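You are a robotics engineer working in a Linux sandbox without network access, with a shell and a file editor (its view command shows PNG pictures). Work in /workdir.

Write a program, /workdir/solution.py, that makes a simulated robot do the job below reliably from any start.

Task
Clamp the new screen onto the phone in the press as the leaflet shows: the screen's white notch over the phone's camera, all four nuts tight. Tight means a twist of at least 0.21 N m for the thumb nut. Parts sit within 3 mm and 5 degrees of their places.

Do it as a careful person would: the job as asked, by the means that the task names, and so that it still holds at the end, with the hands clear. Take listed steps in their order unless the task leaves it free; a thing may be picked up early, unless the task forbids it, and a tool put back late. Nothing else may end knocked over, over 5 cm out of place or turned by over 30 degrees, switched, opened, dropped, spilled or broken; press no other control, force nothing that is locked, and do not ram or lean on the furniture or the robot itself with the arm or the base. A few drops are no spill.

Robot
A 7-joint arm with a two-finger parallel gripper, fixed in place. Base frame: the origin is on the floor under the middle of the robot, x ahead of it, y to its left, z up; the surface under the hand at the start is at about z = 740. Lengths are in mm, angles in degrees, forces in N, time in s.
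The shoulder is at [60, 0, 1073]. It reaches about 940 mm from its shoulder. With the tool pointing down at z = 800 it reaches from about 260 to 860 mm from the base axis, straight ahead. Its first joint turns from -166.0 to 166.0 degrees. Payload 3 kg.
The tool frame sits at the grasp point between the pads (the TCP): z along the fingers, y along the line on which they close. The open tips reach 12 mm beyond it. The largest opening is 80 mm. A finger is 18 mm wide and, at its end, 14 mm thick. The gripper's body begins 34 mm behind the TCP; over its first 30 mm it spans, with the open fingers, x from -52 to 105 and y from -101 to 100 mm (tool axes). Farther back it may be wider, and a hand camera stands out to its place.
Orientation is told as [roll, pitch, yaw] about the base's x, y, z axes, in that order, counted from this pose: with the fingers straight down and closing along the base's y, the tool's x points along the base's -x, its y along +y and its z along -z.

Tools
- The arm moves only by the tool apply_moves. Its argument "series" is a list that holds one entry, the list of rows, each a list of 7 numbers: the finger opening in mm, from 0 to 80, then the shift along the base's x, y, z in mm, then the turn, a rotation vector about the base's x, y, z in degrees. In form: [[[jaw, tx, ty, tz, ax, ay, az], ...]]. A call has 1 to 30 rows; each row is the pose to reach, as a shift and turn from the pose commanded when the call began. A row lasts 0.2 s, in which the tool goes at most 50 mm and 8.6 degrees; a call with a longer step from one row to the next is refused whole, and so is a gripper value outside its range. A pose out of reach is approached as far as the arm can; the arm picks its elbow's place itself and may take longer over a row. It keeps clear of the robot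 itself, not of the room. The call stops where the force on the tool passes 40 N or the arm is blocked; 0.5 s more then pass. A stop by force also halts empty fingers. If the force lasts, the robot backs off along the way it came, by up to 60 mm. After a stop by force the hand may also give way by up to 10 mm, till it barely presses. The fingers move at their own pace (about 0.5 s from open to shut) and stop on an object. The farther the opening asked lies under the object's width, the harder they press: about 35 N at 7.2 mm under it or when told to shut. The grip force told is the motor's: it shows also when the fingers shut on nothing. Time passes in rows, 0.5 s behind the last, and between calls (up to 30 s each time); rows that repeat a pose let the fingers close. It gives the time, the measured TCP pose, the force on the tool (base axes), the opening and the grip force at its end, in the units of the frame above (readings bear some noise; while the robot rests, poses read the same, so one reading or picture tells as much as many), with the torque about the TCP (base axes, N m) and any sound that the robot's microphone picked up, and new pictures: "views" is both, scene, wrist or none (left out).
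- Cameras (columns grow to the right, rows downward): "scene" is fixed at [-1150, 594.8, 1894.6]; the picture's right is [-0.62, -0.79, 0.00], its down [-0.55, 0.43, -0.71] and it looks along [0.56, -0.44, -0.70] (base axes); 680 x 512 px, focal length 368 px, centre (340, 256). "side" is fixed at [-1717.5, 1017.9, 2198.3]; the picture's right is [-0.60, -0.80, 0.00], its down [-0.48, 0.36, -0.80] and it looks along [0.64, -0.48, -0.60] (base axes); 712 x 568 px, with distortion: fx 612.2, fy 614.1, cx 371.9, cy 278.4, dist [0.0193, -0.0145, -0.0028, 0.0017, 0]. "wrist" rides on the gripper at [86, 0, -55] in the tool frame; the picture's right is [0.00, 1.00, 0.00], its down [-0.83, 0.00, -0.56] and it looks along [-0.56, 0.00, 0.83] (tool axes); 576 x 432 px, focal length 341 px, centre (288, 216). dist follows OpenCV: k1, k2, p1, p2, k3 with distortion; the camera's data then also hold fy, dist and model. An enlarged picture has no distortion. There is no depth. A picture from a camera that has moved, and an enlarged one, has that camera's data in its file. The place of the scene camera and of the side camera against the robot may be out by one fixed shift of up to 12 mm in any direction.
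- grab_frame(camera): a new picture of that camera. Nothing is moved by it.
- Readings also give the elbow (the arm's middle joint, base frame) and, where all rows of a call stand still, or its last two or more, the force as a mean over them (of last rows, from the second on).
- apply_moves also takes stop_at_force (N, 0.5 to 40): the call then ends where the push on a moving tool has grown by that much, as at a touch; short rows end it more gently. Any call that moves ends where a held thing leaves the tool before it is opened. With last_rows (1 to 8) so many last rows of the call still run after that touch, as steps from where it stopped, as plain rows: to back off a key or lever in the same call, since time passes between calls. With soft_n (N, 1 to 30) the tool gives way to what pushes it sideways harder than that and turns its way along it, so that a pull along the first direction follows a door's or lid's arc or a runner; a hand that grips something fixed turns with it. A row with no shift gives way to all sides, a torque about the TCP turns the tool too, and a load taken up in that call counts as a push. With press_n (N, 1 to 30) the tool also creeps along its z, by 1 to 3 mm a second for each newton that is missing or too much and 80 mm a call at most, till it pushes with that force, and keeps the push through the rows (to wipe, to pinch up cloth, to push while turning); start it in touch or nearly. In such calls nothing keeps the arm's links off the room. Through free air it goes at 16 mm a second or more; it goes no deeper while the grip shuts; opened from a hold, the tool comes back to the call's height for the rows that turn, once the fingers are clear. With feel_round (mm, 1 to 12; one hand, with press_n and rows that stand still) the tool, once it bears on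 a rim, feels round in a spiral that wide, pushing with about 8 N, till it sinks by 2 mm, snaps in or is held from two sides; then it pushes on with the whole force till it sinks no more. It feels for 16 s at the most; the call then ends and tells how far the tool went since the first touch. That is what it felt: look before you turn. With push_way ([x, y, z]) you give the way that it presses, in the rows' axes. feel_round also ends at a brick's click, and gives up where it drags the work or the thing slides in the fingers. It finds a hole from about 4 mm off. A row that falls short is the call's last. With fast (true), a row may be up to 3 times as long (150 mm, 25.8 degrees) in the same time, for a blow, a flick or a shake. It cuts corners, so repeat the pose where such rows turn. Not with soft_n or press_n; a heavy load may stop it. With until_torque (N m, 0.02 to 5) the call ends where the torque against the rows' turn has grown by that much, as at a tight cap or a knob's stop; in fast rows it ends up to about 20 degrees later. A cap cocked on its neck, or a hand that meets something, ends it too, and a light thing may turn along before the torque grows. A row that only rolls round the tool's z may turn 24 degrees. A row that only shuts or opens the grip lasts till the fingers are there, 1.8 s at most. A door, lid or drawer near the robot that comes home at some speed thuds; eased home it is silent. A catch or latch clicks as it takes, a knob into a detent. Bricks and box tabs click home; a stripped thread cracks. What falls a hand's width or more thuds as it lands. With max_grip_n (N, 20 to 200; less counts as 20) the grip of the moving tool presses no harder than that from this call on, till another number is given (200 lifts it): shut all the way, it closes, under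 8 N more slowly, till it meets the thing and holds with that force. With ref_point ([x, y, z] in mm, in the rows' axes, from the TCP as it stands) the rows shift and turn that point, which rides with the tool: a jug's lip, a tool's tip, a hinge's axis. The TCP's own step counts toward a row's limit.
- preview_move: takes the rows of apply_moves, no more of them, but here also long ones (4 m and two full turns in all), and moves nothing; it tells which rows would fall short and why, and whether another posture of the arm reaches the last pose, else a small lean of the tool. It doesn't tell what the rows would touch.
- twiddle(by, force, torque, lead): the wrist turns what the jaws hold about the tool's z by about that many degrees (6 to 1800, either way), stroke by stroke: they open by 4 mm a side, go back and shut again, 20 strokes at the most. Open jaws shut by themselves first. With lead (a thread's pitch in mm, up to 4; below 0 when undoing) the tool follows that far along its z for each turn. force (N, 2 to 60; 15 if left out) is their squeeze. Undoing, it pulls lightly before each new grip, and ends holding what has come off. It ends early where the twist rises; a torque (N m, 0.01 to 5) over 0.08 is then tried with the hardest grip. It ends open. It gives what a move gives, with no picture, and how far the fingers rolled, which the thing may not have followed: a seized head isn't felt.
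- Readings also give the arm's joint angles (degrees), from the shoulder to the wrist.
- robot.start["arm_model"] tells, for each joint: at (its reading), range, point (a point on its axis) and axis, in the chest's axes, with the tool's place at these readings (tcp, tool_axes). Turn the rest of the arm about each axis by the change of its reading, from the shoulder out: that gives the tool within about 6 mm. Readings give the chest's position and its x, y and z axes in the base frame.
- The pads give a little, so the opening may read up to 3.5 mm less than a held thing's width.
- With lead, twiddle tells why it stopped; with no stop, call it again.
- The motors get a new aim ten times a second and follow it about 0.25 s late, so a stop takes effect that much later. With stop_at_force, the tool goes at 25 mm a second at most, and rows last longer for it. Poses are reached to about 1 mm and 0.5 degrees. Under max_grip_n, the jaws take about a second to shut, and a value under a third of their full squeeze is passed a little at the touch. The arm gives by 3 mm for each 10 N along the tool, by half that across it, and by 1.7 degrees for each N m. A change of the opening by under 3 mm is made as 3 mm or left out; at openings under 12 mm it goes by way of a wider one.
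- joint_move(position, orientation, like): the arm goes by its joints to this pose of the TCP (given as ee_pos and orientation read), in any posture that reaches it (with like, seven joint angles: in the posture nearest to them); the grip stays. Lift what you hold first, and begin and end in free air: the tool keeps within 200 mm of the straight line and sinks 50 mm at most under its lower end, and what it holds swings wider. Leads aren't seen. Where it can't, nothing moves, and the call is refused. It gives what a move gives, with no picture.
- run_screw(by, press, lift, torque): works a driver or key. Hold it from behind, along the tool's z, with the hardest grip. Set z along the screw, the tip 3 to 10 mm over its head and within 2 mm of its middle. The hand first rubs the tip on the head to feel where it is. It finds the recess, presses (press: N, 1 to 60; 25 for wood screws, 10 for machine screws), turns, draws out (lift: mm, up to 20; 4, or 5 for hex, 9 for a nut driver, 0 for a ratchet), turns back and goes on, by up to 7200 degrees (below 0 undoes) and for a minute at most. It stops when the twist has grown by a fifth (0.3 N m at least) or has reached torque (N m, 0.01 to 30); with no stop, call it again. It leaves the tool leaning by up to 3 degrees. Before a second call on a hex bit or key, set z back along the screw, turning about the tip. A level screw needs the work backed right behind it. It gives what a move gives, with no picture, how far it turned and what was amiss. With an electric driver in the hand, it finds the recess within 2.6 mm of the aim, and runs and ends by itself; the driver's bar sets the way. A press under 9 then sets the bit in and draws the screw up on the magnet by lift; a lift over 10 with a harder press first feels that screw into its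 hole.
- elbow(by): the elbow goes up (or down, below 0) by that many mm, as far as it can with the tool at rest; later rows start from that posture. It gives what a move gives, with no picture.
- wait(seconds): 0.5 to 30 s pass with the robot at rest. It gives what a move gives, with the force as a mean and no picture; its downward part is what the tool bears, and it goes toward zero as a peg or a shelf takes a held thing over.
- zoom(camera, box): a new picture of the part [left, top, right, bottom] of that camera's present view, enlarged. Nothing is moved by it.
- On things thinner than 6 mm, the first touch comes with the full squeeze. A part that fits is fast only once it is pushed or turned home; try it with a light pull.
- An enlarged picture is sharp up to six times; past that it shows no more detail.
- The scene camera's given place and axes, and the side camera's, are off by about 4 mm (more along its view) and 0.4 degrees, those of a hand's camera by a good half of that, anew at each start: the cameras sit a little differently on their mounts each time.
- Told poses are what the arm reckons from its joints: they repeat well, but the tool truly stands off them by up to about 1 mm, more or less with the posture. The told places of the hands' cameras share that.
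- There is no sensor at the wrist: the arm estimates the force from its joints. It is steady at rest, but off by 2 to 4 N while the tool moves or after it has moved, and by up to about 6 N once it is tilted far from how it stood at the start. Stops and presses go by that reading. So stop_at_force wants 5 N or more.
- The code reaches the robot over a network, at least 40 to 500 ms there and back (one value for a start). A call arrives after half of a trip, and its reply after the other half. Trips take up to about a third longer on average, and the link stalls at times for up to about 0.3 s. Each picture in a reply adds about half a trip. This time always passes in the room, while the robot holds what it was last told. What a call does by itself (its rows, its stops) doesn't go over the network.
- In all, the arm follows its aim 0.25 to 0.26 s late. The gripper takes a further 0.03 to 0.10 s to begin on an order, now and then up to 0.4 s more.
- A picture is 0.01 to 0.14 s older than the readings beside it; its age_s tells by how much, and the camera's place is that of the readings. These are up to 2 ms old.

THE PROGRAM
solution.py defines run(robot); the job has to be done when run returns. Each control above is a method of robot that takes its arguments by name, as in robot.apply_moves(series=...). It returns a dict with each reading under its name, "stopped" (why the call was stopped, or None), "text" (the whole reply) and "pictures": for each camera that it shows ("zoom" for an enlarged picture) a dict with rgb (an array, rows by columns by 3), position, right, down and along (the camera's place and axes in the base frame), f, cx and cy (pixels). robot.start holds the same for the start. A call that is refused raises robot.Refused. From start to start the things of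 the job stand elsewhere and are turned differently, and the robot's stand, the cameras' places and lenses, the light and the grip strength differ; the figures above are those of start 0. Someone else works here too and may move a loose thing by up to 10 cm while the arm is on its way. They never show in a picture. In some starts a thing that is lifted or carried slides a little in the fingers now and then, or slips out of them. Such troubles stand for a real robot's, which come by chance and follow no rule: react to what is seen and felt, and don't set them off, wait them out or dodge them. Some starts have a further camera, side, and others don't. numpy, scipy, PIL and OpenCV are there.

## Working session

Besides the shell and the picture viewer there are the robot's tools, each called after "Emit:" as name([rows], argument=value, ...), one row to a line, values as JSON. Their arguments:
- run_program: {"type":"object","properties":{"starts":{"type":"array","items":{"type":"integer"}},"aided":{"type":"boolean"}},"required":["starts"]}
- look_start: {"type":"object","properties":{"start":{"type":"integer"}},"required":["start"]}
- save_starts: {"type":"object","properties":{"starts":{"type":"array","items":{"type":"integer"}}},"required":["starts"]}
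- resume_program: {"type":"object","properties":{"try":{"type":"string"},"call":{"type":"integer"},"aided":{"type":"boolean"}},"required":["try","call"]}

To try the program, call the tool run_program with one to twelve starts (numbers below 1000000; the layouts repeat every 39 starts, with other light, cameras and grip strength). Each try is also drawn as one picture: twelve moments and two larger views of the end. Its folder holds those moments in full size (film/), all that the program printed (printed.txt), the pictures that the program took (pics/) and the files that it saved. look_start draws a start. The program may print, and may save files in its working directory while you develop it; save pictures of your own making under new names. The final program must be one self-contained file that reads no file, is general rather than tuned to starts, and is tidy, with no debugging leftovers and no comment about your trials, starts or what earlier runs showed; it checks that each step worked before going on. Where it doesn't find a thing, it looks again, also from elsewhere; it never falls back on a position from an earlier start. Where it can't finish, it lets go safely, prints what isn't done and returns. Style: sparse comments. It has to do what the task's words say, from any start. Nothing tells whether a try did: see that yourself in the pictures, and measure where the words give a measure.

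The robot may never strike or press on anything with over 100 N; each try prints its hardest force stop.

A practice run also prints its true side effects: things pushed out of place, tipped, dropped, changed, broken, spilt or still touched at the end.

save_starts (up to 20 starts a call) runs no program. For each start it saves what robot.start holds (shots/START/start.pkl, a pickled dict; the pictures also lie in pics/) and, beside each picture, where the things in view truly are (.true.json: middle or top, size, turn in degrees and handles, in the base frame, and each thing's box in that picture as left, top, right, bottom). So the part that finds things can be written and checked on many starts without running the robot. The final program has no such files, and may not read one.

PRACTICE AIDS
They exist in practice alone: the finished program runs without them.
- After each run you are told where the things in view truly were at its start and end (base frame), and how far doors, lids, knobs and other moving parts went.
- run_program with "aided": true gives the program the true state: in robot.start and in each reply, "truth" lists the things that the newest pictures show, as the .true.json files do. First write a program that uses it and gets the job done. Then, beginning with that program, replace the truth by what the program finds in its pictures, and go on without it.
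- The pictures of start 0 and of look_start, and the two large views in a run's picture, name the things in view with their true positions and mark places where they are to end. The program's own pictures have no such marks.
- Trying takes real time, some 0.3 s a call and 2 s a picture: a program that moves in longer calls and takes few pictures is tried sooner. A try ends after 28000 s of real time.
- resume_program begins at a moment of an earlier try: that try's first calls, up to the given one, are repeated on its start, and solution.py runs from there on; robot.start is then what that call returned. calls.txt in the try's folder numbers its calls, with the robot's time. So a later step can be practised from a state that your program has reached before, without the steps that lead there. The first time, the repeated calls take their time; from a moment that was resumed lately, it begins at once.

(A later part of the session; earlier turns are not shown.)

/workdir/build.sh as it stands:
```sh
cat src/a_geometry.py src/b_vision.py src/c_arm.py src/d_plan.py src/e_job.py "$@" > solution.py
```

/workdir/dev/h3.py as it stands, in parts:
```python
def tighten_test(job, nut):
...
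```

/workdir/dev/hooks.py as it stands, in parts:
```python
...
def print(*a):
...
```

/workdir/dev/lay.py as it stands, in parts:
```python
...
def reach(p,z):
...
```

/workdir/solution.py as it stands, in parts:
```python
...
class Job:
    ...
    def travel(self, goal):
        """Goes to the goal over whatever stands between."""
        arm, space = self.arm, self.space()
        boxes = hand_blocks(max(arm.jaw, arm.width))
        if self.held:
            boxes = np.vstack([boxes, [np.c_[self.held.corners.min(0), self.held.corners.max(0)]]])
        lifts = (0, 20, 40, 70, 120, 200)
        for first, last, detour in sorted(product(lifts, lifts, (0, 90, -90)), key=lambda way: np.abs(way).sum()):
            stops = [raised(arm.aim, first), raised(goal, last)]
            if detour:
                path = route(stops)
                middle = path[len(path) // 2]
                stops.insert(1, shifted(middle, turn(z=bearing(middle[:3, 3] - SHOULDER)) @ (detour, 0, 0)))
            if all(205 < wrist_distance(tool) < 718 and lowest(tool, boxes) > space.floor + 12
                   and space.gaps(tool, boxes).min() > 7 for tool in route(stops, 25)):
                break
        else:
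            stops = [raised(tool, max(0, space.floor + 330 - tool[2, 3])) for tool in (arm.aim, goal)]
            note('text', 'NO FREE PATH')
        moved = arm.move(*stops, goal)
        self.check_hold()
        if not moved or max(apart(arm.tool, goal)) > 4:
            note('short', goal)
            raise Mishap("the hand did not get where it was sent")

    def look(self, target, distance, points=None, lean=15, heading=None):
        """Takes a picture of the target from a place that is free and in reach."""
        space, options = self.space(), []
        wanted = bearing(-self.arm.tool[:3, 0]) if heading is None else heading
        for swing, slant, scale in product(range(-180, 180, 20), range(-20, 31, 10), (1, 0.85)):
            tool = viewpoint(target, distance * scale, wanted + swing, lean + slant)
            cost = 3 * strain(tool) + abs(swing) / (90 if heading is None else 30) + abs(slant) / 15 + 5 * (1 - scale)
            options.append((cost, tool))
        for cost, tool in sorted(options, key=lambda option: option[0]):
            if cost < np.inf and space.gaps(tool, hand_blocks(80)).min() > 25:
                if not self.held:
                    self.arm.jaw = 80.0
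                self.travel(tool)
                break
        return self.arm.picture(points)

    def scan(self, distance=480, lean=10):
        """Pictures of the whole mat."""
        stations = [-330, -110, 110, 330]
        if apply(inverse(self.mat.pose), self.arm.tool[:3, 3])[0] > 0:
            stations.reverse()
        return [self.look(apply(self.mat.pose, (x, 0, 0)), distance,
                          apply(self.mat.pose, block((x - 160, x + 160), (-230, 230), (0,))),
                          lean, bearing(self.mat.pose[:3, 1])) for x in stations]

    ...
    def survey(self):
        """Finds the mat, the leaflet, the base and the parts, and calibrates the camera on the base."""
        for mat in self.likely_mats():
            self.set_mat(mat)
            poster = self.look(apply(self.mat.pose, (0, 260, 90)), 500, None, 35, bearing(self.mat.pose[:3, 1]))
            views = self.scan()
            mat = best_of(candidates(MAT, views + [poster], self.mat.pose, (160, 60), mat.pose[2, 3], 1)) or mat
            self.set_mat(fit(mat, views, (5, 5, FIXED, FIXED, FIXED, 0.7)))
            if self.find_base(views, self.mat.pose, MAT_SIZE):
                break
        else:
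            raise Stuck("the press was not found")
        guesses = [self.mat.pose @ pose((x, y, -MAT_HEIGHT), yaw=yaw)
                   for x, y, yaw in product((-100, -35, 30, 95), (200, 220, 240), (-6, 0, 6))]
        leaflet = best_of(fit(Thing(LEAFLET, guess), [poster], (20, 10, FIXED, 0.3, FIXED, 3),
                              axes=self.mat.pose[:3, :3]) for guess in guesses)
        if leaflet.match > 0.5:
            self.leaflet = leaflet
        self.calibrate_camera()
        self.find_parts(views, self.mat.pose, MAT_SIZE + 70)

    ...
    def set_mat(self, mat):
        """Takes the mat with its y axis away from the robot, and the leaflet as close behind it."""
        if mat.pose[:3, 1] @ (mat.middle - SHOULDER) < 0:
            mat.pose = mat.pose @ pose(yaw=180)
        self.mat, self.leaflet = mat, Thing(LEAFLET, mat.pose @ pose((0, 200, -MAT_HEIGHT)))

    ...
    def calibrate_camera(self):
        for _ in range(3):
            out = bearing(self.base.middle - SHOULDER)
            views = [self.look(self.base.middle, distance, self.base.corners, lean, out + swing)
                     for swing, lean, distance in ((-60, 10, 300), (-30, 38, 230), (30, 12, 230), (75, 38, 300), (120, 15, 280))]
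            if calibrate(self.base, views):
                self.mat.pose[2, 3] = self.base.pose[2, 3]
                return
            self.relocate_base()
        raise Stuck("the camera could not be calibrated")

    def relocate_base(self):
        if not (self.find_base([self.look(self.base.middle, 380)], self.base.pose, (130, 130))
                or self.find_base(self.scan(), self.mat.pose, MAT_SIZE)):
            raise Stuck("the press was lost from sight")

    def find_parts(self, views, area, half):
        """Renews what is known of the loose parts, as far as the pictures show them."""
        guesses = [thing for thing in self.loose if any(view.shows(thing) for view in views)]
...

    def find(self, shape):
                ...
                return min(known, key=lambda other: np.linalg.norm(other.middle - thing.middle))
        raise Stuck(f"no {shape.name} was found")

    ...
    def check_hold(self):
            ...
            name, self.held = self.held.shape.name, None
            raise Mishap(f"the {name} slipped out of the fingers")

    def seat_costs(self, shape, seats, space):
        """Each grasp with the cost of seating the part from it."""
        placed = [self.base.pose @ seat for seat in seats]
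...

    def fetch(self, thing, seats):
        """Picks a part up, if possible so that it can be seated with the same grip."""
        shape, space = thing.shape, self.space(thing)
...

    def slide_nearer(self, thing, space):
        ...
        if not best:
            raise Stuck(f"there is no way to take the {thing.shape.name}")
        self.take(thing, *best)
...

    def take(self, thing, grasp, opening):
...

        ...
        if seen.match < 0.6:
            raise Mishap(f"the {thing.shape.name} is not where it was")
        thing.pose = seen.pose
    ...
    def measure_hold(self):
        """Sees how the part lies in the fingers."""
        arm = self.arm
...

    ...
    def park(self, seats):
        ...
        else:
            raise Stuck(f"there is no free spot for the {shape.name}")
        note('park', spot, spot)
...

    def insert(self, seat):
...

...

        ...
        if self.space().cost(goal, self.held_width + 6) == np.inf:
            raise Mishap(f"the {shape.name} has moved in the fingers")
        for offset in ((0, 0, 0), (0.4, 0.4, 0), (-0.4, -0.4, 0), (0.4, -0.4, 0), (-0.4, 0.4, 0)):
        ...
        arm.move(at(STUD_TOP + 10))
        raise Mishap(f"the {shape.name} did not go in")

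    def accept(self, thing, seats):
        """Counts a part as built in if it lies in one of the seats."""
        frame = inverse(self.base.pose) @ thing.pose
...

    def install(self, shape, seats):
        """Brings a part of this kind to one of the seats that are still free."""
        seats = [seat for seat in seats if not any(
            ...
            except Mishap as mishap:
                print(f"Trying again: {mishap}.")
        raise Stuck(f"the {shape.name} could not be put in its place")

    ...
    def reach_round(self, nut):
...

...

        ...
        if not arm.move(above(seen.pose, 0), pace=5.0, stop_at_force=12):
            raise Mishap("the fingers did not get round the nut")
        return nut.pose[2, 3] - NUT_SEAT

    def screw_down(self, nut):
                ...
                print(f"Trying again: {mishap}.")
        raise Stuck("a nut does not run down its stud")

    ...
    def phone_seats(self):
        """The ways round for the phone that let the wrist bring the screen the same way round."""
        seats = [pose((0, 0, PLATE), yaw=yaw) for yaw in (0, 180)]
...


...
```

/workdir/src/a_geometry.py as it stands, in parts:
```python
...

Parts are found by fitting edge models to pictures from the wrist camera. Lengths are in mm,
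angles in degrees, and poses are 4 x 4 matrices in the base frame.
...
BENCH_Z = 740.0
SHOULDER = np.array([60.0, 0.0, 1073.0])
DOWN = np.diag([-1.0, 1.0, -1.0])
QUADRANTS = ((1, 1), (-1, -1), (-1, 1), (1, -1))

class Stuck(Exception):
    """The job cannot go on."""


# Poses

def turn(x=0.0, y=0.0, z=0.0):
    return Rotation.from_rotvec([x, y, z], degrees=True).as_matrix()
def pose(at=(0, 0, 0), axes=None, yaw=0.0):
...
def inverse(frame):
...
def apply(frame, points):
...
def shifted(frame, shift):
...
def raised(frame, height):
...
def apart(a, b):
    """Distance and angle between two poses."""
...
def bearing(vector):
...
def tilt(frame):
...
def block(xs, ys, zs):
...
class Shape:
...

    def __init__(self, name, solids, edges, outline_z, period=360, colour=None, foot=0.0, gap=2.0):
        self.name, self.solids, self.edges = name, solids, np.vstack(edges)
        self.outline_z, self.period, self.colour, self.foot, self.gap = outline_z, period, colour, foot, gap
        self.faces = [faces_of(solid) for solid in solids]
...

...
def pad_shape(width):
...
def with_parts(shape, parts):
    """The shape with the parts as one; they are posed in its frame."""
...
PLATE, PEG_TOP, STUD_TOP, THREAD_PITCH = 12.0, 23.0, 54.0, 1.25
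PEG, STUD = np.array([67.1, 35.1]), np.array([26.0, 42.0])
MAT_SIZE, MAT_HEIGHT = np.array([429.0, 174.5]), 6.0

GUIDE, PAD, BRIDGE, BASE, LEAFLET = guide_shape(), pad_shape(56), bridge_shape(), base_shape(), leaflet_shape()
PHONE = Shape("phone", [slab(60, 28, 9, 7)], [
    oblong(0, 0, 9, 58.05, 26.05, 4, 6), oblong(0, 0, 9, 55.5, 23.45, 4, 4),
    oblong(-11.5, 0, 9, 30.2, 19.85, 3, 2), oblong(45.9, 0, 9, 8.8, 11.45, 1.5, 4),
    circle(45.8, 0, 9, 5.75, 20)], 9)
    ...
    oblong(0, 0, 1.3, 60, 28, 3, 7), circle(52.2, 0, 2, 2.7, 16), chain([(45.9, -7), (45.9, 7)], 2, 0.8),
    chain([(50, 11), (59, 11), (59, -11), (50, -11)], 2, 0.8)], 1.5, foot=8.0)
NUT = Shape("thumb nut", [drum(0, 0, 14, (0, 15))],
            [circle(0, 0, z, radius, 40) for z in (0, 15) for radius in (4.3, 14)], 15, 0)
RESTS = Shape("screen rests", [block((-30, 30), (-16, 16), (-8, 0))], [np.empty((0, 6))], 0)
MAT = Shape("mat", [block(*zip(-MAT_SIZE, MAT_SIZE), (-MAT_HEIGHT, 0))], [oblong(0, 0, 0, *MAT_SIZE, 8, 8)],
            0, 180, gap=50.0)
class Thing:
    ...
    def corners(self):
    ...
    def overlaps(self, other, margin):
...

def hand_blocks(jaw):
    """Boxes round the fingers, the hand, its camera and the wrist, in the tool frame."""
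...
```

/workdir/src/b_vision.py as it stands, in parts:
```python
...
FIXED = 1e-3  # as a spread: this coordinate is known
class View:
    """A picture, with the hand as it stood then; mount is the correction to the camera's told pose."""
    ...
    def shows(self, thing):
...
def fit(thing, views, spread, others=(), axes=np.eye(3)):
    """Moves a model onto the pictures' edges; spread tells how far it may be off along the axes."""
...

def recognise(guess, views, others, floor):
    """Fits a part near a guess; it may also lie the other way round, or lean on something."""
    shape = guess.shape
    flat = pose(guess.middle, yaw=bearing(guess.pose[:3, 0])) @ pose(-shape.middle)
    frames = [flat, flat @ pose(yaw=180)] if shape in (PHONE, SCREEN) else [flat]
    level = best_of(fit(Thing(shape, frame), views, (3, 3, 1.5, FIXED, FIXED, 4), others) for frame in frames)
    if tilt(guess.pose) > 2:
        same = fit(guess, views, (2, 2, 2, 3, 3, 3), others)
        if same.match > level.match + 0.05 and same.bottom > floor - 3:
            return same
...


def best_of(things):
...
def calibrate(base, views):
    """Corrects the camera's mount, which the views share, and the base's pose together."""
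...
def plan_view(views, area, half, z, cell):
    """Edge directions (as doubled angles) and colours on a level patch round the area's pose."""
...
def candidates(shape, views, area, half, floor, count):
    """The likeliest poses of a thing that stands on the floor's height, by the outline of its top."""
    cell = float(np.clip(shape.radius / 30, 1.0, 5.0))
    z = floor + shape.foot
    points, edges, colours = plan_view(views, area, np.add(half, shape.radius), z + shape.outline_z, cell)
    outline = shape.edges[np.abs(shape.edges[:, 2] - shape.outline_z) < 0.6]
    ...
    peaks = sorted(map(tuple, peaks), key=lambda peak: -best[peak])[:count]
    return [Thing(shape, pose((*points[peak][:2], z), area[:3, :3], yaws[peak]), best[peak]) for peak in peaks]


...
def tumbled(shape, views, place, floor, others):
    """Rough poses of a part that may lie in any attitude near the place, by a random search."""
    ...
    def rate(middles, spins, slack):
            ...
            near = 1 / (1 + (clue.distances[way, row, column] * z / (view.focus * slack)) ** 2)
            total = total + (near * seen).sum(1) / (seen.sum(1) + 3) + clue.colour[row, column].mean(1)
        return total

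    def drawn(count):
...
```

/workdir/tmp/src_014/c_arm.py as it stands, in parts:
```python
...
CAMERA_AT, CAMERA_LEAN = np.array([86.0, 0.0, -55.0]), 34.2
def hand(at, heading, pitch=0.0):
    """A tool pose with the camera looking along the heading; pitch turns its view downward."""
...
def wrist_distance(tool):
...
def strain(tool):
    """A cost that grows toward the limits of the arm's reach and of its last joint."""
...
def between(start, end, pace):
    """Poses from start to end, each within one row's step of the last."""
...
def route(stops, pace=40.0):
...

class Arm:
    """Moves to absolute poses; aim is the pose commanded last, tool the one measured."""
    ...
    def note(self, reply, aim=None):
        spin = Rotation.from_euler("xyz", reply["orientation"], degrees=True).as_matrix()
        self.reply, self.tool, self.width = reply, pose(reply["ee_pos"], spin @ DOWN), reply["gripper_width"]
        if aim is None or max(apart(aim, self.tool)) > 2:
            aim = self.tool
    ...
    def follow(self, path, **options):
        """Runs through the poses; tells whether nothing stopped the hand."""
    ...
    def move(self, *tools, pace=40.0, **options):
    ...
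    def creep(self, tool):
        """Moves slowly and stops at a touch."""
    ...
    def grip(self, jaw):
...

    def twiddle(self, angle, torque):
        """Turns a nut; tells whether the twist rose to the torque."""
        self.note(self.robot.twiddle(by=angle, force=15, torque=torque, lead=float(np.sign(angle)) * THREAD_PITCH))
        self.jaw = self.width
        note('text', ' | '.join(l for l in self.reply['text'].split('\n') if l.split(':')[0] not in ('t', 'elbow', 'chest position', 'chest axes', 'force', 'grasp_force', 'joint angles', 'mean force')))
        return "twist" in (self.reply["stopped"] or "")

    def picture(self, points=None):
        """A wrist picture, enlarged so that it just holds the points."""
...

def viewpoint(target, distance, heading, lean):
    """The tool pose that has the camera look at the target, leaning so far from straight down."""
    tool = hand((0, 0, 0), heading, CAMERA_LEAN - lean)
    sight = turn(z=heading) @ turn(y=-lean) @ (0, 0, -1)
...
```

```bash
cd /workdir && python3 - <<'E'
import re
def sub(f, a, b):
    s=open(f).read(); assert s.count(a)==1,(f,a,s.count(a)); open(f,'w').write(s.replace(a,b))
# geometry
sub('src/a_geometry.py','colour=None, foot=0.0, gap=2.0):','colour=None, gap=2.0):')
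sub('src/a_geometry.py','''        self.outline_z, self.period, self.colour, self.foot, self.gap = outline_z, period, colour, foot, gap''',
'''        self.outline_z, self.period, self.colour, self.gap = outline_z, period, colour, gap''')
sub('src/a_geometry.py','2, 0.8)], 1.5, foot=8.0)','2, 0.8)], 1.5)')
sub('src/a_geometry.py','(-16, 16), (-8, 0))]','(-16, 16), (-REST_HEIGHT, 0))]')
sub('src/a_geometry.py','MAT_SIZE, MAT_HEIGHT = np.array([429.0, 174.5]), 6.0','MAT_SIZE, MAT_HEIGHT, REST_HEIGHT = np.array([429.0, 174.5]), 6.0, 8.0')
sub('src/a_geometry.py','''class Stuck(Exception):
    """The job cannot go on."""
''','''class Stuck(Exception):
    """The job cannot go on."""


class Mishap(Exception):
    """A step did not work and is to be tried again."""
''')
sub('src/a_geometry.py','''def hand_blocks(jaw):''','''def off_mat(mat, points, margin=0.0):
    return (np.abs(apply(inverse(mat.pose), points)[:, :2]) > MAT_SIZE + margin).any(1)


def hand_blocks(jaw):''')
# vision
sub('src/b_vision.py','''def recognise(guess, views, others, floor):
    """Fits a part near a guess; it may also lie the other way round, or lean on something."""
    shape = guess.shape
    flat = pose(guess.middle, yaw=bearing(guess.pose[:3, 0])) @ pose(-shape.middle)
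    frames = [flat, flat @ pose(yaw=180)] if shape in (PHONE, SCREEN) else [flat]
    level = best_of(fit(Thing(shape, frame), views, (3, 3, 1.5, FIXED, FIXED, 4), others) for frame in frames)
    if tilt(guess.pose) > 2:
        same = fit(guess, views, (2, 2, 2, 3, 3, 3), others)
''','''def recognise(guess, views, others, mat):
    """Fits a part near a guess; it may also lie the other way round, or lean on something."""
    shape, overhangs = guess.shape, off_mat(mat, guess.corners).any()
    floor, spread = mat.pose[2, 3] - MAT_HEIGHT * overhangs, [3, 3, 1.5, FIXED, FIXED, 4]
    flat = pose(guess.middle, yaw=bearing(guess.pose[:3, 0])) @ pose(-shape.middle)
    if flat[2, 3] < floor + 4 and not overhangs:
        flat[2, 3], spread[2] = floor, 0.15
    ways = [pose(yaw=yaw) for yaw in ((0, 180) if shape in (PHONE, SCREEN) else (0,))]
    level = best_of(fit(Thing(shape, flat @ way), views, spread, others) for way in ways)
    if tilt(guess.pose) > 2:
        same = best_of(fit(Thing(shape, guess.pose @ way), views, (2, 2, 2, 3, 3, 3), others) for way in ways)
''')
sub('src/b_vision.py','''    z = floor + shape.foot
    points, edges, colours = plan_view(views, area, np.add(half, shape.radius), z + shape.outline_z, cell)''',
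'''    points, edges, colours = plan_view(views, area, np.add(half, shape.radius), floor + shape.outline_z, cell)''')
sub('src/b_vision.py','pose((*points[peak][:2], z), area','pose((*points[peak][:2], floor), area')
sub('src/b_vision.py','''clue.colour[row, column].mean(1)
        return total
''','''clue.colour[row, column].mean(1)
        return total * (np.abs(spins[:, 2, 2]) > 0.35 if shape in (PHONE, SCREEN, PAD) else 1)
''')
# arm
sub('src/c_arm.py','''    def twiddle(self, angle, torque):
        """Turns a nut; tells whether the twist rose to the torque."""
        self.note(self.robot.twiddle(by=angle, force=15, torque=torque, lead=float(np.sign(angle)) * THREAD_PITCH))
        self.jaw = self.width
''','''    def press(self, force, **options):
        """Bears down where the hand stands."""
        rows = [[self.jaw, 0, 0, 0, 0, 0, 0]] * 6
        self.note(self.robot.apply_moves(series=[rows], press_n=force, push_way=[0, 0, -1], **options))

    def twiddle(self, angle, squeeze, torque):
        """Turns a nut and rises from it; tells whether the twist rose to the torque."""
        self.note(self.robot.twiddle(by=angle, force=squeeze, torque=torque, lead=THREAD_PITCH))
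        self.jaw, risen = self.width, "twist" in (self.reply["stopped"] or "")
''')
sub('src/c_arm.py','''        return "twist" in (self.reply["stopped"] or "")
''','''        # The last joint may have ended at a limit, where the hand's heading alone would mislead.
        unwind = np.clip((self.reply["joint angles"][6] + 45) / 15, -7.5, 7.5)
        self.follow([pose(self.aim[:3, 3] + (0, 0, min(5 * k, 30)), self.aim[:3, :3], unwind * max(k - 3, 0))
                     for k in range(1, 12)])
        return risen
''')
sub('src/c_arm.py','''def viewpoint(target, distance, heading, lean):
    """The tool pose that has the camera look at the target, leaning so far from straight down."""
    tool = hand((0, 0, 0), heading, CAMERA_LEAN - lean)''','''def viewpoint(target, distance, heading, lean, offset):
    """The tool pose for seeing the target along a line that leans so, at an offset from the tool's axis."""
    tool = hand((0, 0, 0), heading, offset - lean)''')
E
cat > src/d_plan.py <<'E'


# Planning

Grasp = namedtuple("Grasp", "tool width cost")
Plan = namedtuple("Plan", "cost grasp opening")

# For each part: where the fingertips go, the hand's heading there, and the width between them.
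PINCHES = {
    GUIDE: [((0, 6.5, 5), 90, 26), ((6.5, 0, 5), 0, 26)],
    PHONE: [((x, 0, 1.8), 0, 56) for x in (0, -7, 7, -25, 25)],
    SCREEN: [((x, 0, -1.8), 0, 56) for x in (0, -7, 7, -25, 25)],
    PAD: [((x, 0, 2), 0, 56) for x in (0, -7, 7, -25, 25)],
    BRIDGE: [((x, 0, 23.8), 0, 22) for x in (0, -14, 14)],
    NUT: [((0, 0, 2.5), heading, 28) for heading in range(0, 180, 20)],
}
# For a part that lies anyhow: a point between the pads, the turn that lays y across it, and the width.
GRIPS = {
    GUIDE: [((0, 6.5, 10), turn(z=90), 26), ((6.5, 0, 10), turn(), 26), ((6.5, 6.5, 10), turn(x=90), 20)],
    BRIDGE: [((x, 0, 27), turn(), 22) for x in range(-42, 43, 21)] + [((x, 0, 16), turn(x=90), 32) for x in (-42, 42)],
    NUT: [((0, 0, 7.5), turn(z=heading), 28) for heading in range(0, 180, 15)] + [((0, 0, 7.5), turn(x=90), 15)],
    **{shape: [((x, 0, shape.height / 2), turn(), 56) for x in range(-48, 49, 8)] for shape in (PHONE, SCREEN, PAD)},
}
# The ways in which a part stands, with the regrasps that it then takes to set it upright.
STANCES = {
    GUIDE: [(turn(), 0), (turn(x=-90), 1), (turn(y=90), 1)],
    BRIDGE: [(turn(), 0), (turn(y=90), 1), (turn(y=-90), 1), (turn(x=90), 2), (turn(x=-90), 2)],
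    NUT: [(turn(), 0), (turn(x=180), 0)], PAD: [(turn(), 0), (turn(x=180), 0)],
    PHONE: [(turn(), 0)], SCREEN: [(turn(), 0)],
}
# Nothing is known of the room beyond the mat's ends, so the hand keeps within these.
FENCES = np.array(list(product((-605, 605), range(-400, 500, 20), range(0, 650, 20))), float)
REGRASP_COST = 9.0


def pinch(tips, heading, pitch):
    return hand(np.add(tips, (0, 0, 9 * np.sin(np.radians(abs(pitch))))), heading, pitch) @ pose((0, 0, -12))


def grasps(shape):
    """Ways to hold an upright part, with the tool's pose in the part's frame."""
    for (tips, heading, width), flip, pitch, spare in product(PINCHES[shape], (0, 180), range(-32, 33, 8), (0, 2.4)):
        cost = abs(pitch) / 10 + spare * 0.8 + (0 if shape is GUIDE else abs(tips[0]) / 7)
        yield Grasp(pinch(np.add(tips, (0, 0, spare)), heading + flip, pitch), width, cost)


def odd_grasps(thing):
    """Ways to hold a part that has fallen over or leans on something."""
    itself = Space(None, [Thing(thing.shape, pose())])
    for (point, axes, width), flip, pitch, depth in product(GRIPS[thing.shape], (0, 180), range(0, 360, 9), (9, 5, 2)):
        tool = pose(point, axes) @ hand((0, 0, 0), flip, pitch) @ pose((0, 0, depth - 12))
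        world = thing.pose @ tool
        if (tilt(world) > 110 and abs(world[2, 1]) < 0.65 and strain(world) < np.inf
                and itself.gaps(tool, hand_blocks(80)[:5]).min() > 3):
            yield Grasp(tool, width, 1 + (180 - tilt(world)) / 20 + (9 - depth) / 3 + abs(point[0]) / 30)


def hooks(thing, heading):
    """Ways to set the fingertips behind a part, so as to draw it against the heading."""
    frame = pose((*thing.middle[:2], thing.bottom), yaw=heading)
    back, half, top = apply(inverse(frame), thing.corners).max(0)
    for flip, pitch in product((0, 180), range(-40, 41, 8)):
        tips = (back + 15 + top * np.tan(np.radians(abs(pitch))), 0, 1.5)
        yield frame @ pinch(tips, flip, pitch), float(np.clip(2 * half - 42, 12, 60)), abs(pitch) / 10


def lowest(tool, boxes):
    return tool[2, 3] + (boxes * tool[2, :3, None]).min(2).sum(1).min()


def landing(frame, tool):
    """The tool's pose for letting go of a part at the frame, with the fingertips above its foot."""
    return raised(frame @ tool, max(0.3, 0.9 - lowest(tool, hand_blocks(0)[5:])))


def stances(shape, tool, width):
    """Ways to lay down a part that is held so: the cost, its pose when let go, and its pose at rest."""
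    boxes = hand_blocks(width + 8)
    for (axes, regrasps), lean in product(STANCES[shape], range(-24, 25, 6)):
        leaning, resting = (Thing(shape, pose(axes=spin) @ pose(-shape.middle))
                            for spin in (turn(*(lean * axes @ tool[:3, 1])) @ axes, axes))
        start = raised(leaning.pose, -leaning.bottom)
        drop = max(0.3, 0.9 - lowest(start @ tool, boxes[5:]), 7 - lowest(start @ tool, boxes[:5]))
        if drop < 12 and tilt(start @ tool) > 100:
            yield (2 * REGRASP_COST * regrasps + abs(lean) / 3 + drop / 2, raised(start, drop),
                   raised(resting.pose, -resting.bottom))


class Space:
    """What the hand has to keep clear of."""

    def __init__(self, mat, things):
        self.mat = mat
        self.clouds = [thing.skin for thing in things] + ([apply(mat.pose, FENCES)] if mat else [])
        self.bounds = np.array([(cloud.min(0), cloud.max(0)) for cloud in self.clouds])

    def gaps(self, frame, boxes):
        """The distance from boxes in the frame to each thing, up to 30 mm."""
        low, high, back = boxes[:, :, 0], boxes[:, :, 1], inverse(frame)
        first, last = low.min(0) - 30, high.max(0) + 30
        extent = apply(frame, block(*zip(first, last)))
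        found = np.full(len(self.clouds), 30.0)
        for k in np.flatnonzero(((self.bounds[:, 0] < extent.max(0)) & (self.bounds[:, 1] > extent.min(0))).all(1)):
            points = apply(back, self.clouds[k])
            points = points[((points > first) & (points < last)).all(1), None]
            found[k] = np.sqrt((np.maximum(low - points, points - high).clip(0) ** 2).sum(2).min(initial=900))
        return found

    def headroom(self, tool, boxes):
        """How far the fingertips are above the mat, or above the bench beside it."""
        tips = apply(tool, np.vstack([block(*box) for box in boxes[5::3]]))
        return (tips[:, 2] + MAT_HEIGHT * off_mat(self.mat, tips, 6)).min() - self.mat.pose[2, 3]

    def cost(self, tool, jaw):
        """Grows as the hand comes near to things or to the limits of the arm."""
        boxes, cost = hand_blocks(jaw), max(strain(tool), strain(raised(tool, 50)))
        if cost == np.inf or lowest(tool, boxes[:5]) < self.mat.pose[2, 3] + 6 or self.headroom(tool, boxes) < 0:
            return np.inf
        fingers, body = self.gaps(tool, boxes[5:]), self.gaps(tool, boxes[:5])
        if fingers.min() < 0.4 or body.min() < 3:
            return np.inf
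        return cost + ((6 - fingers).clip(0) ** 2).sum() / 8 + ((12 - body).clip(0) ** 2).sum() / 20

    def taking(self, tool, width):
        """The cost of closing round a part, and the best opening for it."""
        if self.cost(tool, width + 1) == np.inf:
            return np.inf, 0
        openings = {min(width + spare, 80) for spare in (14, 8, 4)}
        return min((self.cost(tool, jaw) + 12 / (jaw - width), jaw) for jaw in openings)

    def best_grasp(self, thing, options):
        """Of the grasps, each with a cost so far, the cheapest that can be had."""
        best = Plan(np.inf, None, 0)
        for grasp, cost in sorted(options, key=lambda option: option[1]):
            if cost >= best.cost:
                break
            extra, opening = self.taking(thing.pose @ grasp.tool, grasp.width)
            if cost + extra < best.cost:
                best = Plan(cost + extra, grasp, opening)
        return best

    def seating(self, shape, tool, width, seats):
        """The cost of the best seat for a part that is held so, and that seat's number."""
        if shape is NUT and (tilt(tool) < 177 or np.hypot(*tool[:2, 3]) > 1.5 or tool[2, 3] > 20):
            return np.inf, 0
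        if tilt(tool) < 130:
            return np.inf, 0
        return min((self.cost(landing(seat, tool), width + 6), k) for k, seat in enumerate(seats))

    def room_for(self, thing):
        box = np.c_[thing.shape.corners.min(0), thing.shape.corners.max(0)]
        return self.gaps(thing.pose, box[None]).min()
E
cat > src/e_job.py <<'E'


# Moving and finding things

KIT = {GUIDE: 4, PHONE: 1, SCREEN: 1, PAD: 1, BRIDGE: 2, NUT: 4}


def persist(step, failure, tries):
    """Repeats a step until it returns something true."""
    for _ in range(tries):
        try:
            result = step()
            if result:
                return result
        except Mishap as mishap:
            print(f"Trying again: {mishap}.")
    raise Stuck(failure)


class Bench:
    """What is known of the things on the bench, and the looking that keeps it up to date."""

    def __init__(self, robot):
        self.robot, self.arm = robot, Arm(robot)
        self.mat = self.base = None
        self.fixtures, self.loose = [], []
        self.built = []  # posed in the base's frame
        self.held, self.held_width = None, 0.0  # posed in the tool frame
        self.trail = None  # where a part went astray

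    @property
    def press(self):
        built = [Thing(part.shape, self.base.pose @ part.pose) for part in self.built]
        return [self.base] + built if self.base else []

    def others(self, *but):
        return [thing for thing in self.fixtures + self.press + self.loose if thing not in but]

    def space(self, *but):
        return Space(self.mat, self.others(*but))

    def missing(self, shape):
        return KIT[shape] - sum(thing.shape is shape for thing in self.loose + self.built + [self.held] if thing)

    def check_hold(self):
        arm = self.arm
        if self.held and (arm.width < self.held_width - 5 or "left" in (arm.reply["stopped"] or "")):
            note('text', f'SLIP {arm.tool[:3, 3]} w {arm.width} {arm.reply["stopped"]}')
            name, self.trail, self.held = self.held.shape.name, apply(arm.tool, self.held.middle), None
            arm.move(raised(arm.aim, 50), pace=15.0)
            raise Mishap(f"the {name} slipped out of the fingers")

    def travel(self, goal):
        """Goes to the goal over whatever stands between."""
        arm, space, floor = self.arm, self.space(), self.mat.pose[2, 3]
        boxes = hand_blocks(max(arm.jaw, arm.width))
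        if self.held:
            boxes = np.vstack([boxes, [np.c_[self.held.corners.min(0), self.held.corners.max(0) + (0, 0, 6)]]])
        lifts = (0, 15, 30, 50, 80, 130, 200)
        for first, last, detour in sorted(product(lifts, lifts, (0, 90, -90)), key=lambda way: np.abs(way).sum()):
            stops = [raised(arm.aim, first), raised(goal, last)]
            if detour:
                path = route(stops)
                middle = path[len(path) // 2]
                stops.insert(1, shifted(middle, turn(z=bearing(middle[:3, 3] - SHOULDER)) @ (detour, 0, 0)))
            if all(205 < wrist_distance(tool) < 718 and lowest(tool, boxes) > floor + 8
                   and space.gaps(tool, boxes).min() > 7 for tool in stops[:1] + route(stops, 20)):
                break
        else:
            stops = [raised(tool, max(0, floor + 330 - tool[2, 3])) for tool in (arm.aim, goal)]
            note('text', 'NO FREE PATH')
        moved = arm.move(*stops, goal, pace=22.0 if self.held else 40.0)
        self.check_hold()
        if not moved or max(apart(arm.tool, goal)) > 4:
            note('short', goal)
            arm.move(raised(arm.aim, 60), pace=15.0)
            raise Mishap("the hand did not get where it was sent")

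    def look(self, target, distance, points=None, lean=15, heading=None):
        """Takes a picture of the target from a place that is free and in reach."""
        space, options = self.space(), []
        wanted = bearing(-self.arm.tool[:3, 0]) if heading is None else heading
        for swing, slant, scale in product(range(-180, 180, 20), range(-20, 31, 10), (1, 0.85)):
            tool = viewpoint(target, distance * scale, wanted + swing, lean + slant, 12 if self.held else CAMERA_LEAN)
            cost = 3 * strain(tool) + abs(swing) / (90 if heading is None else 30) + abs(slant) / 15 + 5 * (1 - scale)
            options.append((cost, tool))
        for cost, tool in sorted(options, key=lambda option: option[0]):
            if cost < np.inf and space.gaps(tool, hand_blocks(80)).min() > 25:
                if not self.held:
                    self.arm.jaw = 80.0
                self.travel(tool)
                break
        return self.arm.picture(points)

    def scan(self, distance=480, lean=10):
        """Pictures of the whole mat."""
        stations = [-330, -110, 110, 330]
        if apply(inverse(self.mat.pose), self.arm.tool[:3, 3])[0] > 0:
            stations.reverse()
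        return [self.look(apply(self.mat.pose, (x, 0, 0)), distance,
                          apply(self.mat.pose, block((x - 160, x + 160), (-230, 230), (0,))),
                          lean, bearing(self.mat.pose[:3, 1])) for x in stations]

    def survey(self):
        """Finds the mat, the leaflet, the base and the parts, and calibrates the camera on the base."""
        for mat in self.likely_mats():
            self.set_mat(mat)
            poster = self.look(apply(self.mat.pose, (0, 260, 90)), 500, None, 35, bearing(self.mat.pose[:3, 1]))
            views = self.scan()
            mat = best_of(candidates(MAT, views + [poster], self.mat.pose, (160, 60), mat.pose[2, 3], 1)) or mat
            self.set_mat(fit(mat, views, (5, 5, FIXED, FIXED, FIXED, 0.7)))
            if self.find_base(views, self.mat.pose, MAT_SIZE):
                break
        else:
            raise Mishap("the press was not seen")
        guesses = [self.mat.pose @ pose((x, y, -MAT_HEIGHT), yaw=yaw)
                   for x, y, yaw in product((-100, -35, 30, 95), (200, 220, 240), (-6, 0, 6))]
        leaflet = best_of(fit(Thing(LEAFLET, guess), [poster], (20, 10, FIXED, 0.3, FIXED, 3),
                              axes=self.mat.pose[:3, :3]) for guess in guesses)
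        if leaflet.match > 0.5:
            self.fixtures = [leaflet]
        persist(self.calibrate_camera, "the camera could not be calibrated", 3)
        self.find_parts(views, self.mat.pose, MAT_SIZE + 70)
        self.fixtures += [Thing(RESTS, thing.pose) for thing in self.loose
                          if thing.shape is SCREEN and thing.bottom > self.mat.pose[2, 3] + REST_HEIGHT / 2]
        return True

    def likely_mats(self):
        arm, top, start = self.arm, BENCH_Z + MAT_HEIGHT, self.robot.start
        home, area = np.add(start["ee_pos"], (0, 0, 80)), pose((*start["ee_pos"][:2], 0))
        views = [View(start["pictures"][name], tool_of(start), start["gripper_width"]) for name in ("scene", "wrist")]
        yield from candidates(MAT, views, area, (480, 480), top, 1)
        for swing in (-40, 40, 120):
            arm.move(hand(home, bearing(home - SHOULDER) + swing))
            views.append(arm.picture())
        yield from candidates(MAT, views, area, (480, 480), top, 2)

    def set_mat(self, mat):
        """Takes the mat with its y axis away from the robot, and the leaflet as close behind it."""
        if mat.pose[:3, 1] @ (mat.middle - SHOULDER) < 0:
            mat.pose = mat.pose @ pose(yaw=180)
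        self.mat, self.fixtures = mat, [Thing(LEAFLET, mat.pose @ pose((0, 200, -MAT_HEIGHT)))]

    def calibrate_camera(self):
        out = bearing(self.base.middle - SHOULDER)
        stands = ((-60, 10, 300), (-30, 38, 230), (30, 12, 230), (75, 38, 300), (120, 15, 280))
        views = [self.look(self.base.middle, distance, self.base.corners, lean, out + swing)
                 for swing, lean, distance in stands]
        if not calibrate(self.base, views):
            self.relocate_base()
        self.mat.pose[2, 3] = self.base.pose[2, 3]
        return True

    def fit_base(self, frame, views, spread):
        guides = [part for part in self.built if part.shape is GUIDE]
        covers = [Thing(part.shape, frame @ part.pose) for part in self.built if part not in guides]
        if self.held:
            covers.append(Thing(self.held.shape, self.arm.tool @ self.held.pose))
        seen = fit(Thing(with_parts(BASE, guides), frame), views, spread, covers)
        return Thing(BASE, seen.pose, seen.match)

    def confirm_base(self, views):
        """Tells whether the pictures show the press where it was, and refines its pose."""
        for spread, enough in (((0.7, 0.7, 0.5, FIXED, FIXED, 0.4), 0.65), ((3, 3, 1, FIXED, FIXED, 2), 0.58)):
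            base = self.fit_base(self.base.pose, views, spread)
            note('base', base, self.base)
            if base.match > enough:
                self.base = base
                return True
        return False

    def find_base(self, views, area, half):
        frames = [guess.pose for guess in candidates(BASE, views, area, half, self.mat.pose[2, 3], 3)]
        if self.base:
            frames = [frame @ pose(yaw=180 * (frame[:3, 0] @ self.base.pose[:3, 0] < 0))
                      for frame in frames + [self.base.pose]]
        base = best_of(self.fit_base(frame, views, (3, 3, 1, FIXED, FIXED, 2)) for frame in frames)
        if base is None or base.match < 0.58:
            return False
        self.base = base
        return True

    def relocate_base(self):
        """Looks for the press anew; whatever was under way has to begin again."""
        if not (self.find_base([self.look(self.base.middle, 380)], self.base.pose, (130, 130))
                or self.find_base(self.circle_round(self.base.middle), self.base.pose, (130, 130))
                or self.find_base(self.scan(), self.mat.pose, MAT_SIZE)):
            raise Stuck("the press was lost from sight")
        raise Mishap("the press was not seen where it had been")

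    def circle_round(self, place):
        """Pictures of a place from three sides."""
        out, place = bearing(place - SHOULDER), np.r_[place[:2], self.mat.pose[2, 3] + 15]
        return [self.look(place, 330, place + block((-90, 90), (-90, 90), (0,)), 22, out + swing)
                for swing in (-70, 35, 140)]

    def find_parts(self, views, area, half, hunches=()):
        """Renews what is known of the loose parts, as far as the pictures show them."""
        guesses = [thing for thing in self.loose if any(view.shows(thing) for view in views)]
        self.loose = [thing for thing in self.loose if thing not in guesses]
        for shape, count in KIT.items():
            count -= sum(part.shape is shape for part in self.built)
            for rest in (0, REST_HEIGHT)[:bool(count) + (count and shape is SCREEN)]:
                guesses += candidates(shape, views, area, half, self.mat.pose[2, 3] + rest, count + 2)
        press = self.press
        found = [recognise(guess, views, press, self.mat) for guess in guesses + list(hunches)
                 if any(view.shows(guess) for view in views)]
        for thing in sorted(found, key=lambda thing: -thing.match):
            if (thing.match > (0.65 if self.missing(thing.shape) > 0 else 0.85)
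                    and not any(thing.overlaps(other, 1) or other.overlaps(thing, 1) for other in self.loose)
                    and not any(thing.overlaps(other, -1) for other in press + self.fixtures[:1])):
                self.loose.append(thing)
        note('parts', self.loose)

    def search(self, shape, place, seats):
        """Looks round a place for a part that may lie anyhow, even in its seat."""
        views = self.circle_round(place)
        if any(view.shows(self.base) for view in views):
            self.find_base(views, self.base.pose, (130, 130))
        others = self.others()
        hunches = [fit(guess, views, (2, 2, 2, 3, 3, 3), others)
                   for guess in tumbled(shape, views, place, self.mat.pose[2, 3], others)]
        hunches = sorted(hunches, key=lambda thing: -thing.match)[:3]
        note('parts', hunches)
        self.find_parts(views, pose(place), (170, 170),
                        hunches + [Thing(shape, self.base.pose @ seat) for seat in seats[:4]])

    def search_all(self, shape, seats):
        """Goes over the whole mat, ever more closely, until a part of this kind turns up."""
        stations = [self.base.middle] + list(apply(self.mat.pose, block(range(-360, 361, 144), (-90, 90), (0,))))
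        for step in [(480, 10), (400, 30)] + stations:
            if len(step) == 2:
                views = self.scan(*step)
                self.find_base(views, self.mat.pose, MAT_SIZE)
                self.find_parts(views, self.mat.pose, MAT_SIZE + 70)
            else:
                self.search(shape, step, seats)
            if any(thing.shape is shape for thing in self.loose):
                return
        raise Stuck(f"no {shape.name} was found")

    def find(self, shape, seats):
        """The loose part of this kind that lies nearest to the press, freshly seen with what lies round it."""
        fresh = self.trail is not None
        if fresh:
            place, self.trail = self.trail, None
            self.search(shape, place, seats)
        if not any(thing.shape is shape for thing in self.loose):
            self.search_all(shape, seats)
        thing = min((thing for thing in self.loose if thing.shape is shape),
                    key=lambda thing: np.linalg.norm(thing.middle - self.base.middle))
        if fresh and np.linalg.norm((thing.middle - place)[:2]) < 120:
            return thing
        view = self.look(thing.middle, 290)
        if view.shows(self.base):
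            self.find_base([view], self.base.pose, (130, 130))
        self.find_parts([view], pose(thing.middle), (170, 170))
        if thing in self.loose:
            self.loose.remove(thing)
        seen = [other for other in self.loose if other.shape is shape and view.shows(other)]
        nearest = min(seen, key=lambda other: np.linalg.norm(other.middle - thing.middle), default=None)
        if nearest is None or self.missing(shape) > 0 and np.linalg.norm(nearest.middle - thing.middle) > 15:
            self.trail = thing.middle
            raise Mishap(f"the {shape.name} was not seen where it had been")
        return nearest


# The job

# The height on the base at which each part meets what guides it.
RIMS = {GUIDE: PEG_TOP, PHONE: 32, SCREEN: 32, PAD: 32, BRIDGE: STUD_TOP, NUT: STUD_TOP}
NUT_SEAT = PLATE + BRIDGE.height
SNUG, TIGHT = 0.15, 0.33  # N m


def over(tool, height):
    """A pose above the tool's from which it gets there without moving along the line of its fingers' closing."""
    return shifted(tool, height * ((0, 0, 1) - tool[2, 1] * tool[:3, 1]))


class Job(Bench):
    """The handling of the parts."""

    def seat_costs(self, shape, seats, space):
        """Each grasp with the cost of seating the part from it."""
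        placed = [self.base.pose @ seat for seat in seats]
        return [(grasp, grasp.cost + space.seating(shape, grasp.tool, grasp.width, placed)[0])
                for grasp in grasps(shape)]

    def options(self, thing, direct):
        """The grasps for a part as it lies, each with the cost of all that follows."""
        anew = min(cost for _, cost in direct) + REGRASP_COST
        found = [(grasp, min(cost, grasp.cost + anew)) for grasp, cost in direct if tilt(thing.pose) < 50]
        if tilt(thing.pose) > 15 or thing.bottom > self.mat.pose[2, 3] + PLATE - 2:
            for grasp in odd_grasps(thing):
                parking = min((way[0] for way in stances(thing.shape, grasp.tool, grasp.width)), default=np.inf)
                found.append((grasp, grasp.cost + anew + parking))
        return found

    def fetch(self, thing, seats):
        """Picks a part up, if possible so that it can be seated with the same grip."""
        space = self.space(thing)
        direct = self.seat_costs(thing.shape, seats, space)
        for _ in range(3):
            plan = space.best_grasp(thing, self.options(thing, direct))
            note('plan', thing, plan)
            if plan.grasp is None:
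                return self.draw_aside(thing, space)
            if self.hover(thing, plan):
                break
        self.close_on(thing, plan, space)
        self.loose.remove(thing)
        self.held, self.held_width = Thing(thing.shape, inverse(self.arm.tool) @ thing.pose), self.arm.width
        self.arm.move(raised(self.arm.aim, 15), pace=5.0, stop_at_force=20)
        self.check_hold()

    def hover(self, thing, plan):
        """Brings the hand over a part and looks again; tells whether it lies as was thought."""
        self.arm.jaw = plan.opening
        self.travel(over(thing.pose @ plan.grasp.tool, 50))
        seen = recognise(thing, [self.arm.picture(thing.corners)], self.others(thing), self.mat)
        note('hover', seen, thing)
        if seen.match < 0.6:
            raise Mishap(f"the {thing.shape.name} is not where it was")
        distance, angle = apart(seen.pose, thing.pose)
        thing.pose = seen.pose
        return distance < 4 and angle < 5

    def close_on(self, thing, plan, space):
        arm, tool = self.arm, thing.pose @ plan.grasp.tool
        if arm.move(over(tool, 40), pace=15.0) and arm.move(over(tool, 10), pace=5.0, stop_at_force=12):
            arm.creep(tool)
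        note('down', tool)
        if apart(arm.tool, tool)[0] < 2.5:
            if thing.shape is SCREEN and space.headroom(tool, hand_blocks(plan.opening)) < 2:
                arm.press(4)
            arm.grip(0)
            note('gripped', tool)
            if -5.5 < arm.width - plan.grasp.width < 3:
                return
            arm.grip(plan.opening)
        arm.move(over(tool, 50), pace=15.0)
        self.loose.remove(thing)
        self.trail = thing.middle
        raise Mishap(f"the fingers did not get hold of the {thing.shape.name}")

    def draw_aside(self, thing, space):
        """Draws a part that is too far off or hemmed in to where it can be taken."""
        arm, everything, ways = self.arm, self.space(), []
        upright = [(grasp, grasp.cost) for grasp in grasps(thing.shape)]
        for heading in bearing(thing.pose[:3, 0]) + np.arange(0, 360, 45 if thing.shape is NUT else 90):
            cost, tool, jaw = min(((everything.cost(tool, jaw) + cost, tool, jaw)
                                   for tool, jaw, cost in hooks(thing, heading)), key=lambda hook: hook[0])
            for length in range(10, 71, 10):
                shift = turn(z=heading) @ (-length, 0, 0)
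                moved = Thing(thing.shape, shifted(thing.pose, shift))
                if (cost + space.cost(shifted(tool, shift), jaw) == np.inf
                        or space.room_for(moved) < min(4, space.room_for(thing) - 0.5)):
                    break
                taking = min(space.best_grasp(moved, upright).cost, np.linalg.norm(moved.middle - SHOULDER) / 10)
                ways.append((cost + taking + length / 40, tool, jaw, shift))
        if not ways:
            raise Stuck(f"there is no way to take the {thing.shape.name}")
        _, tool, arm.jaw, shift = min(ways, key=lambda way: way[0])
        note('text', f'DRAW {shift} tilt {tilt(tool):.0f} cost {_:.1f}')
        self.travel(raised(tool, 30))
        if arm.move(tool, pace=4.0, stop_at_force=9) or arm.tool[2, 3] < tool[2, 3] + 2:
            arm.move(shifted(tool, shift * (1 + 6 / np.linalg.norm(shift))), pace=4.0, stop_at_force=15)
            thing.pose = shifted(thing.pose, (arm.tool - tool)[:3, 3] - 6 * shift / np.linalg.norm(shift))
            note('drawn', tool)
            arm.move(shifted(arm.aim, -5 * shift / np.linalg.norm(shift)))
        arm.move(raised(arm.aim, 40), pace=10.0)

    def measure_hold(self):
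        """Sees how the part lies in the fingers."""
        arm, shape = self.arm, self.held.shape
        guess = Thing(pad_shape(arm.width) if shape is PAD else shape, arm.tool @ self.held.pose)
        views, axes = [arm.picture(np.vstack([guess.corners, guess.corners - (0, 0, 10)]))], arm.tool[:3, :3]
        seen = best_of(fit(guess, views, spread, axes=axes) for spread in ((1,) * 6, (2, 2, 2, 3, 3, 3)))
        slid = best_of(fit(Thing(guess.shape, raised(guess.pose, -drop)), views, (1.5, 1, 2.5, 1.5, lean, 1.5), axes=axes)
                       for drop, lean in product((4, 8, 12), (3, 8)))
        seen = fit(slid if slid.match > seen.match + 0.04 else seen, views, (1,) * 6, axes=axes)
        note('held', seen, guess)
        if seen.match > 0.5:
            self.held.pose = inverse(arm.tool) @ seen.pose

    def let_go(self):
        arm = self.arm
        thing, self.held = Thing(self.held.shape, arm.tool @ self.held.pose), None
        arm.grip(self.held_width + 8)
        arm.move(raised(arm.aim, 15), pace=5.0)
        arm.move(raised(arm.aim, 35), pace=15.0)
        return thing

    def park(self, options):
        """Lays the held part down, upright if it can, on a free spot where one of the grasps can be had."""
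        arm, shape, space = self.arm, self.held.shape, self.space()
        tool, here = inverse(self.held.pose), arm.tool[:3, 3]
        _, release, rest = min(stances(shape, tool, self.held_width), key=lambda way: way[0],
                               default=(0, None, None))
        if rest is None:
            rest = release = pose((0, 0, -Thing(shape, arm.tool @ self.held.pose).bottom)) @ pose(
                (-here[0], -here[1], 0)) @ arm.tool @ self.held.pose
        spots = [self.mat.pose @ pose((x, y, 0), yaw=yaw)
                 for x, y, yaw in product(range(-360, 361, 30), range(-120, 121, 30), range(0, 360, 30))]
        spots.sort(key=lambda spot: 40 * strain(spot @ release @ tool) + np.linalg.norm(spot[:3, 3] - here) / 5)
        for margin, spot in product((28, 8), spots):
            laid = Thing(shape, spot @ rest)
            if (space.room_for(laid) > margin and space.cost(spot @ release @ tool, self.held_width + 8) < 75 / margin
                    and (tilt(laid.pose) > 5 or space.best_grasp(laid, options).cost < 100 / margin)):
                break
        else:
            raise Stuck(f"there is no free spot for the {shape.name}")
        note('park', laid, laid)
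        self.travel(raised(spot @ release @ tool, 25))
        self.measure_hold()
        sunk = Thing(shape, arm.tool @ self.held.pose).bottom - Thing(shape, spot @ release).bottom
        arm.creep(raised(arm.aim, -min(sunk, 26)))
        self.check_hold()
        self.let_go()
        if shape in (PAD, NUT) and tilt(laid.pose) > 175:
            laid.pose = laid.pose @ pose((0, 0, shape.height), turn(x=180))
        self.loose.append(laid)

    def insert(self, seat):
        """Lowers the held part onto its seat, giving way sideways and feeling round if it catches."""
        arm, shape = self.arm, self.held.shape

        def at(height):
            return raised(self.base.pose @ seat @ inverse(self.held.pose), height - seat[2, 3])

        self.travel(at(STUD_TOP + 14))
        self.measure_hold()
        if not self.confirm_base([arm.picture(self.base.corners)]):
            self.relocate_base()
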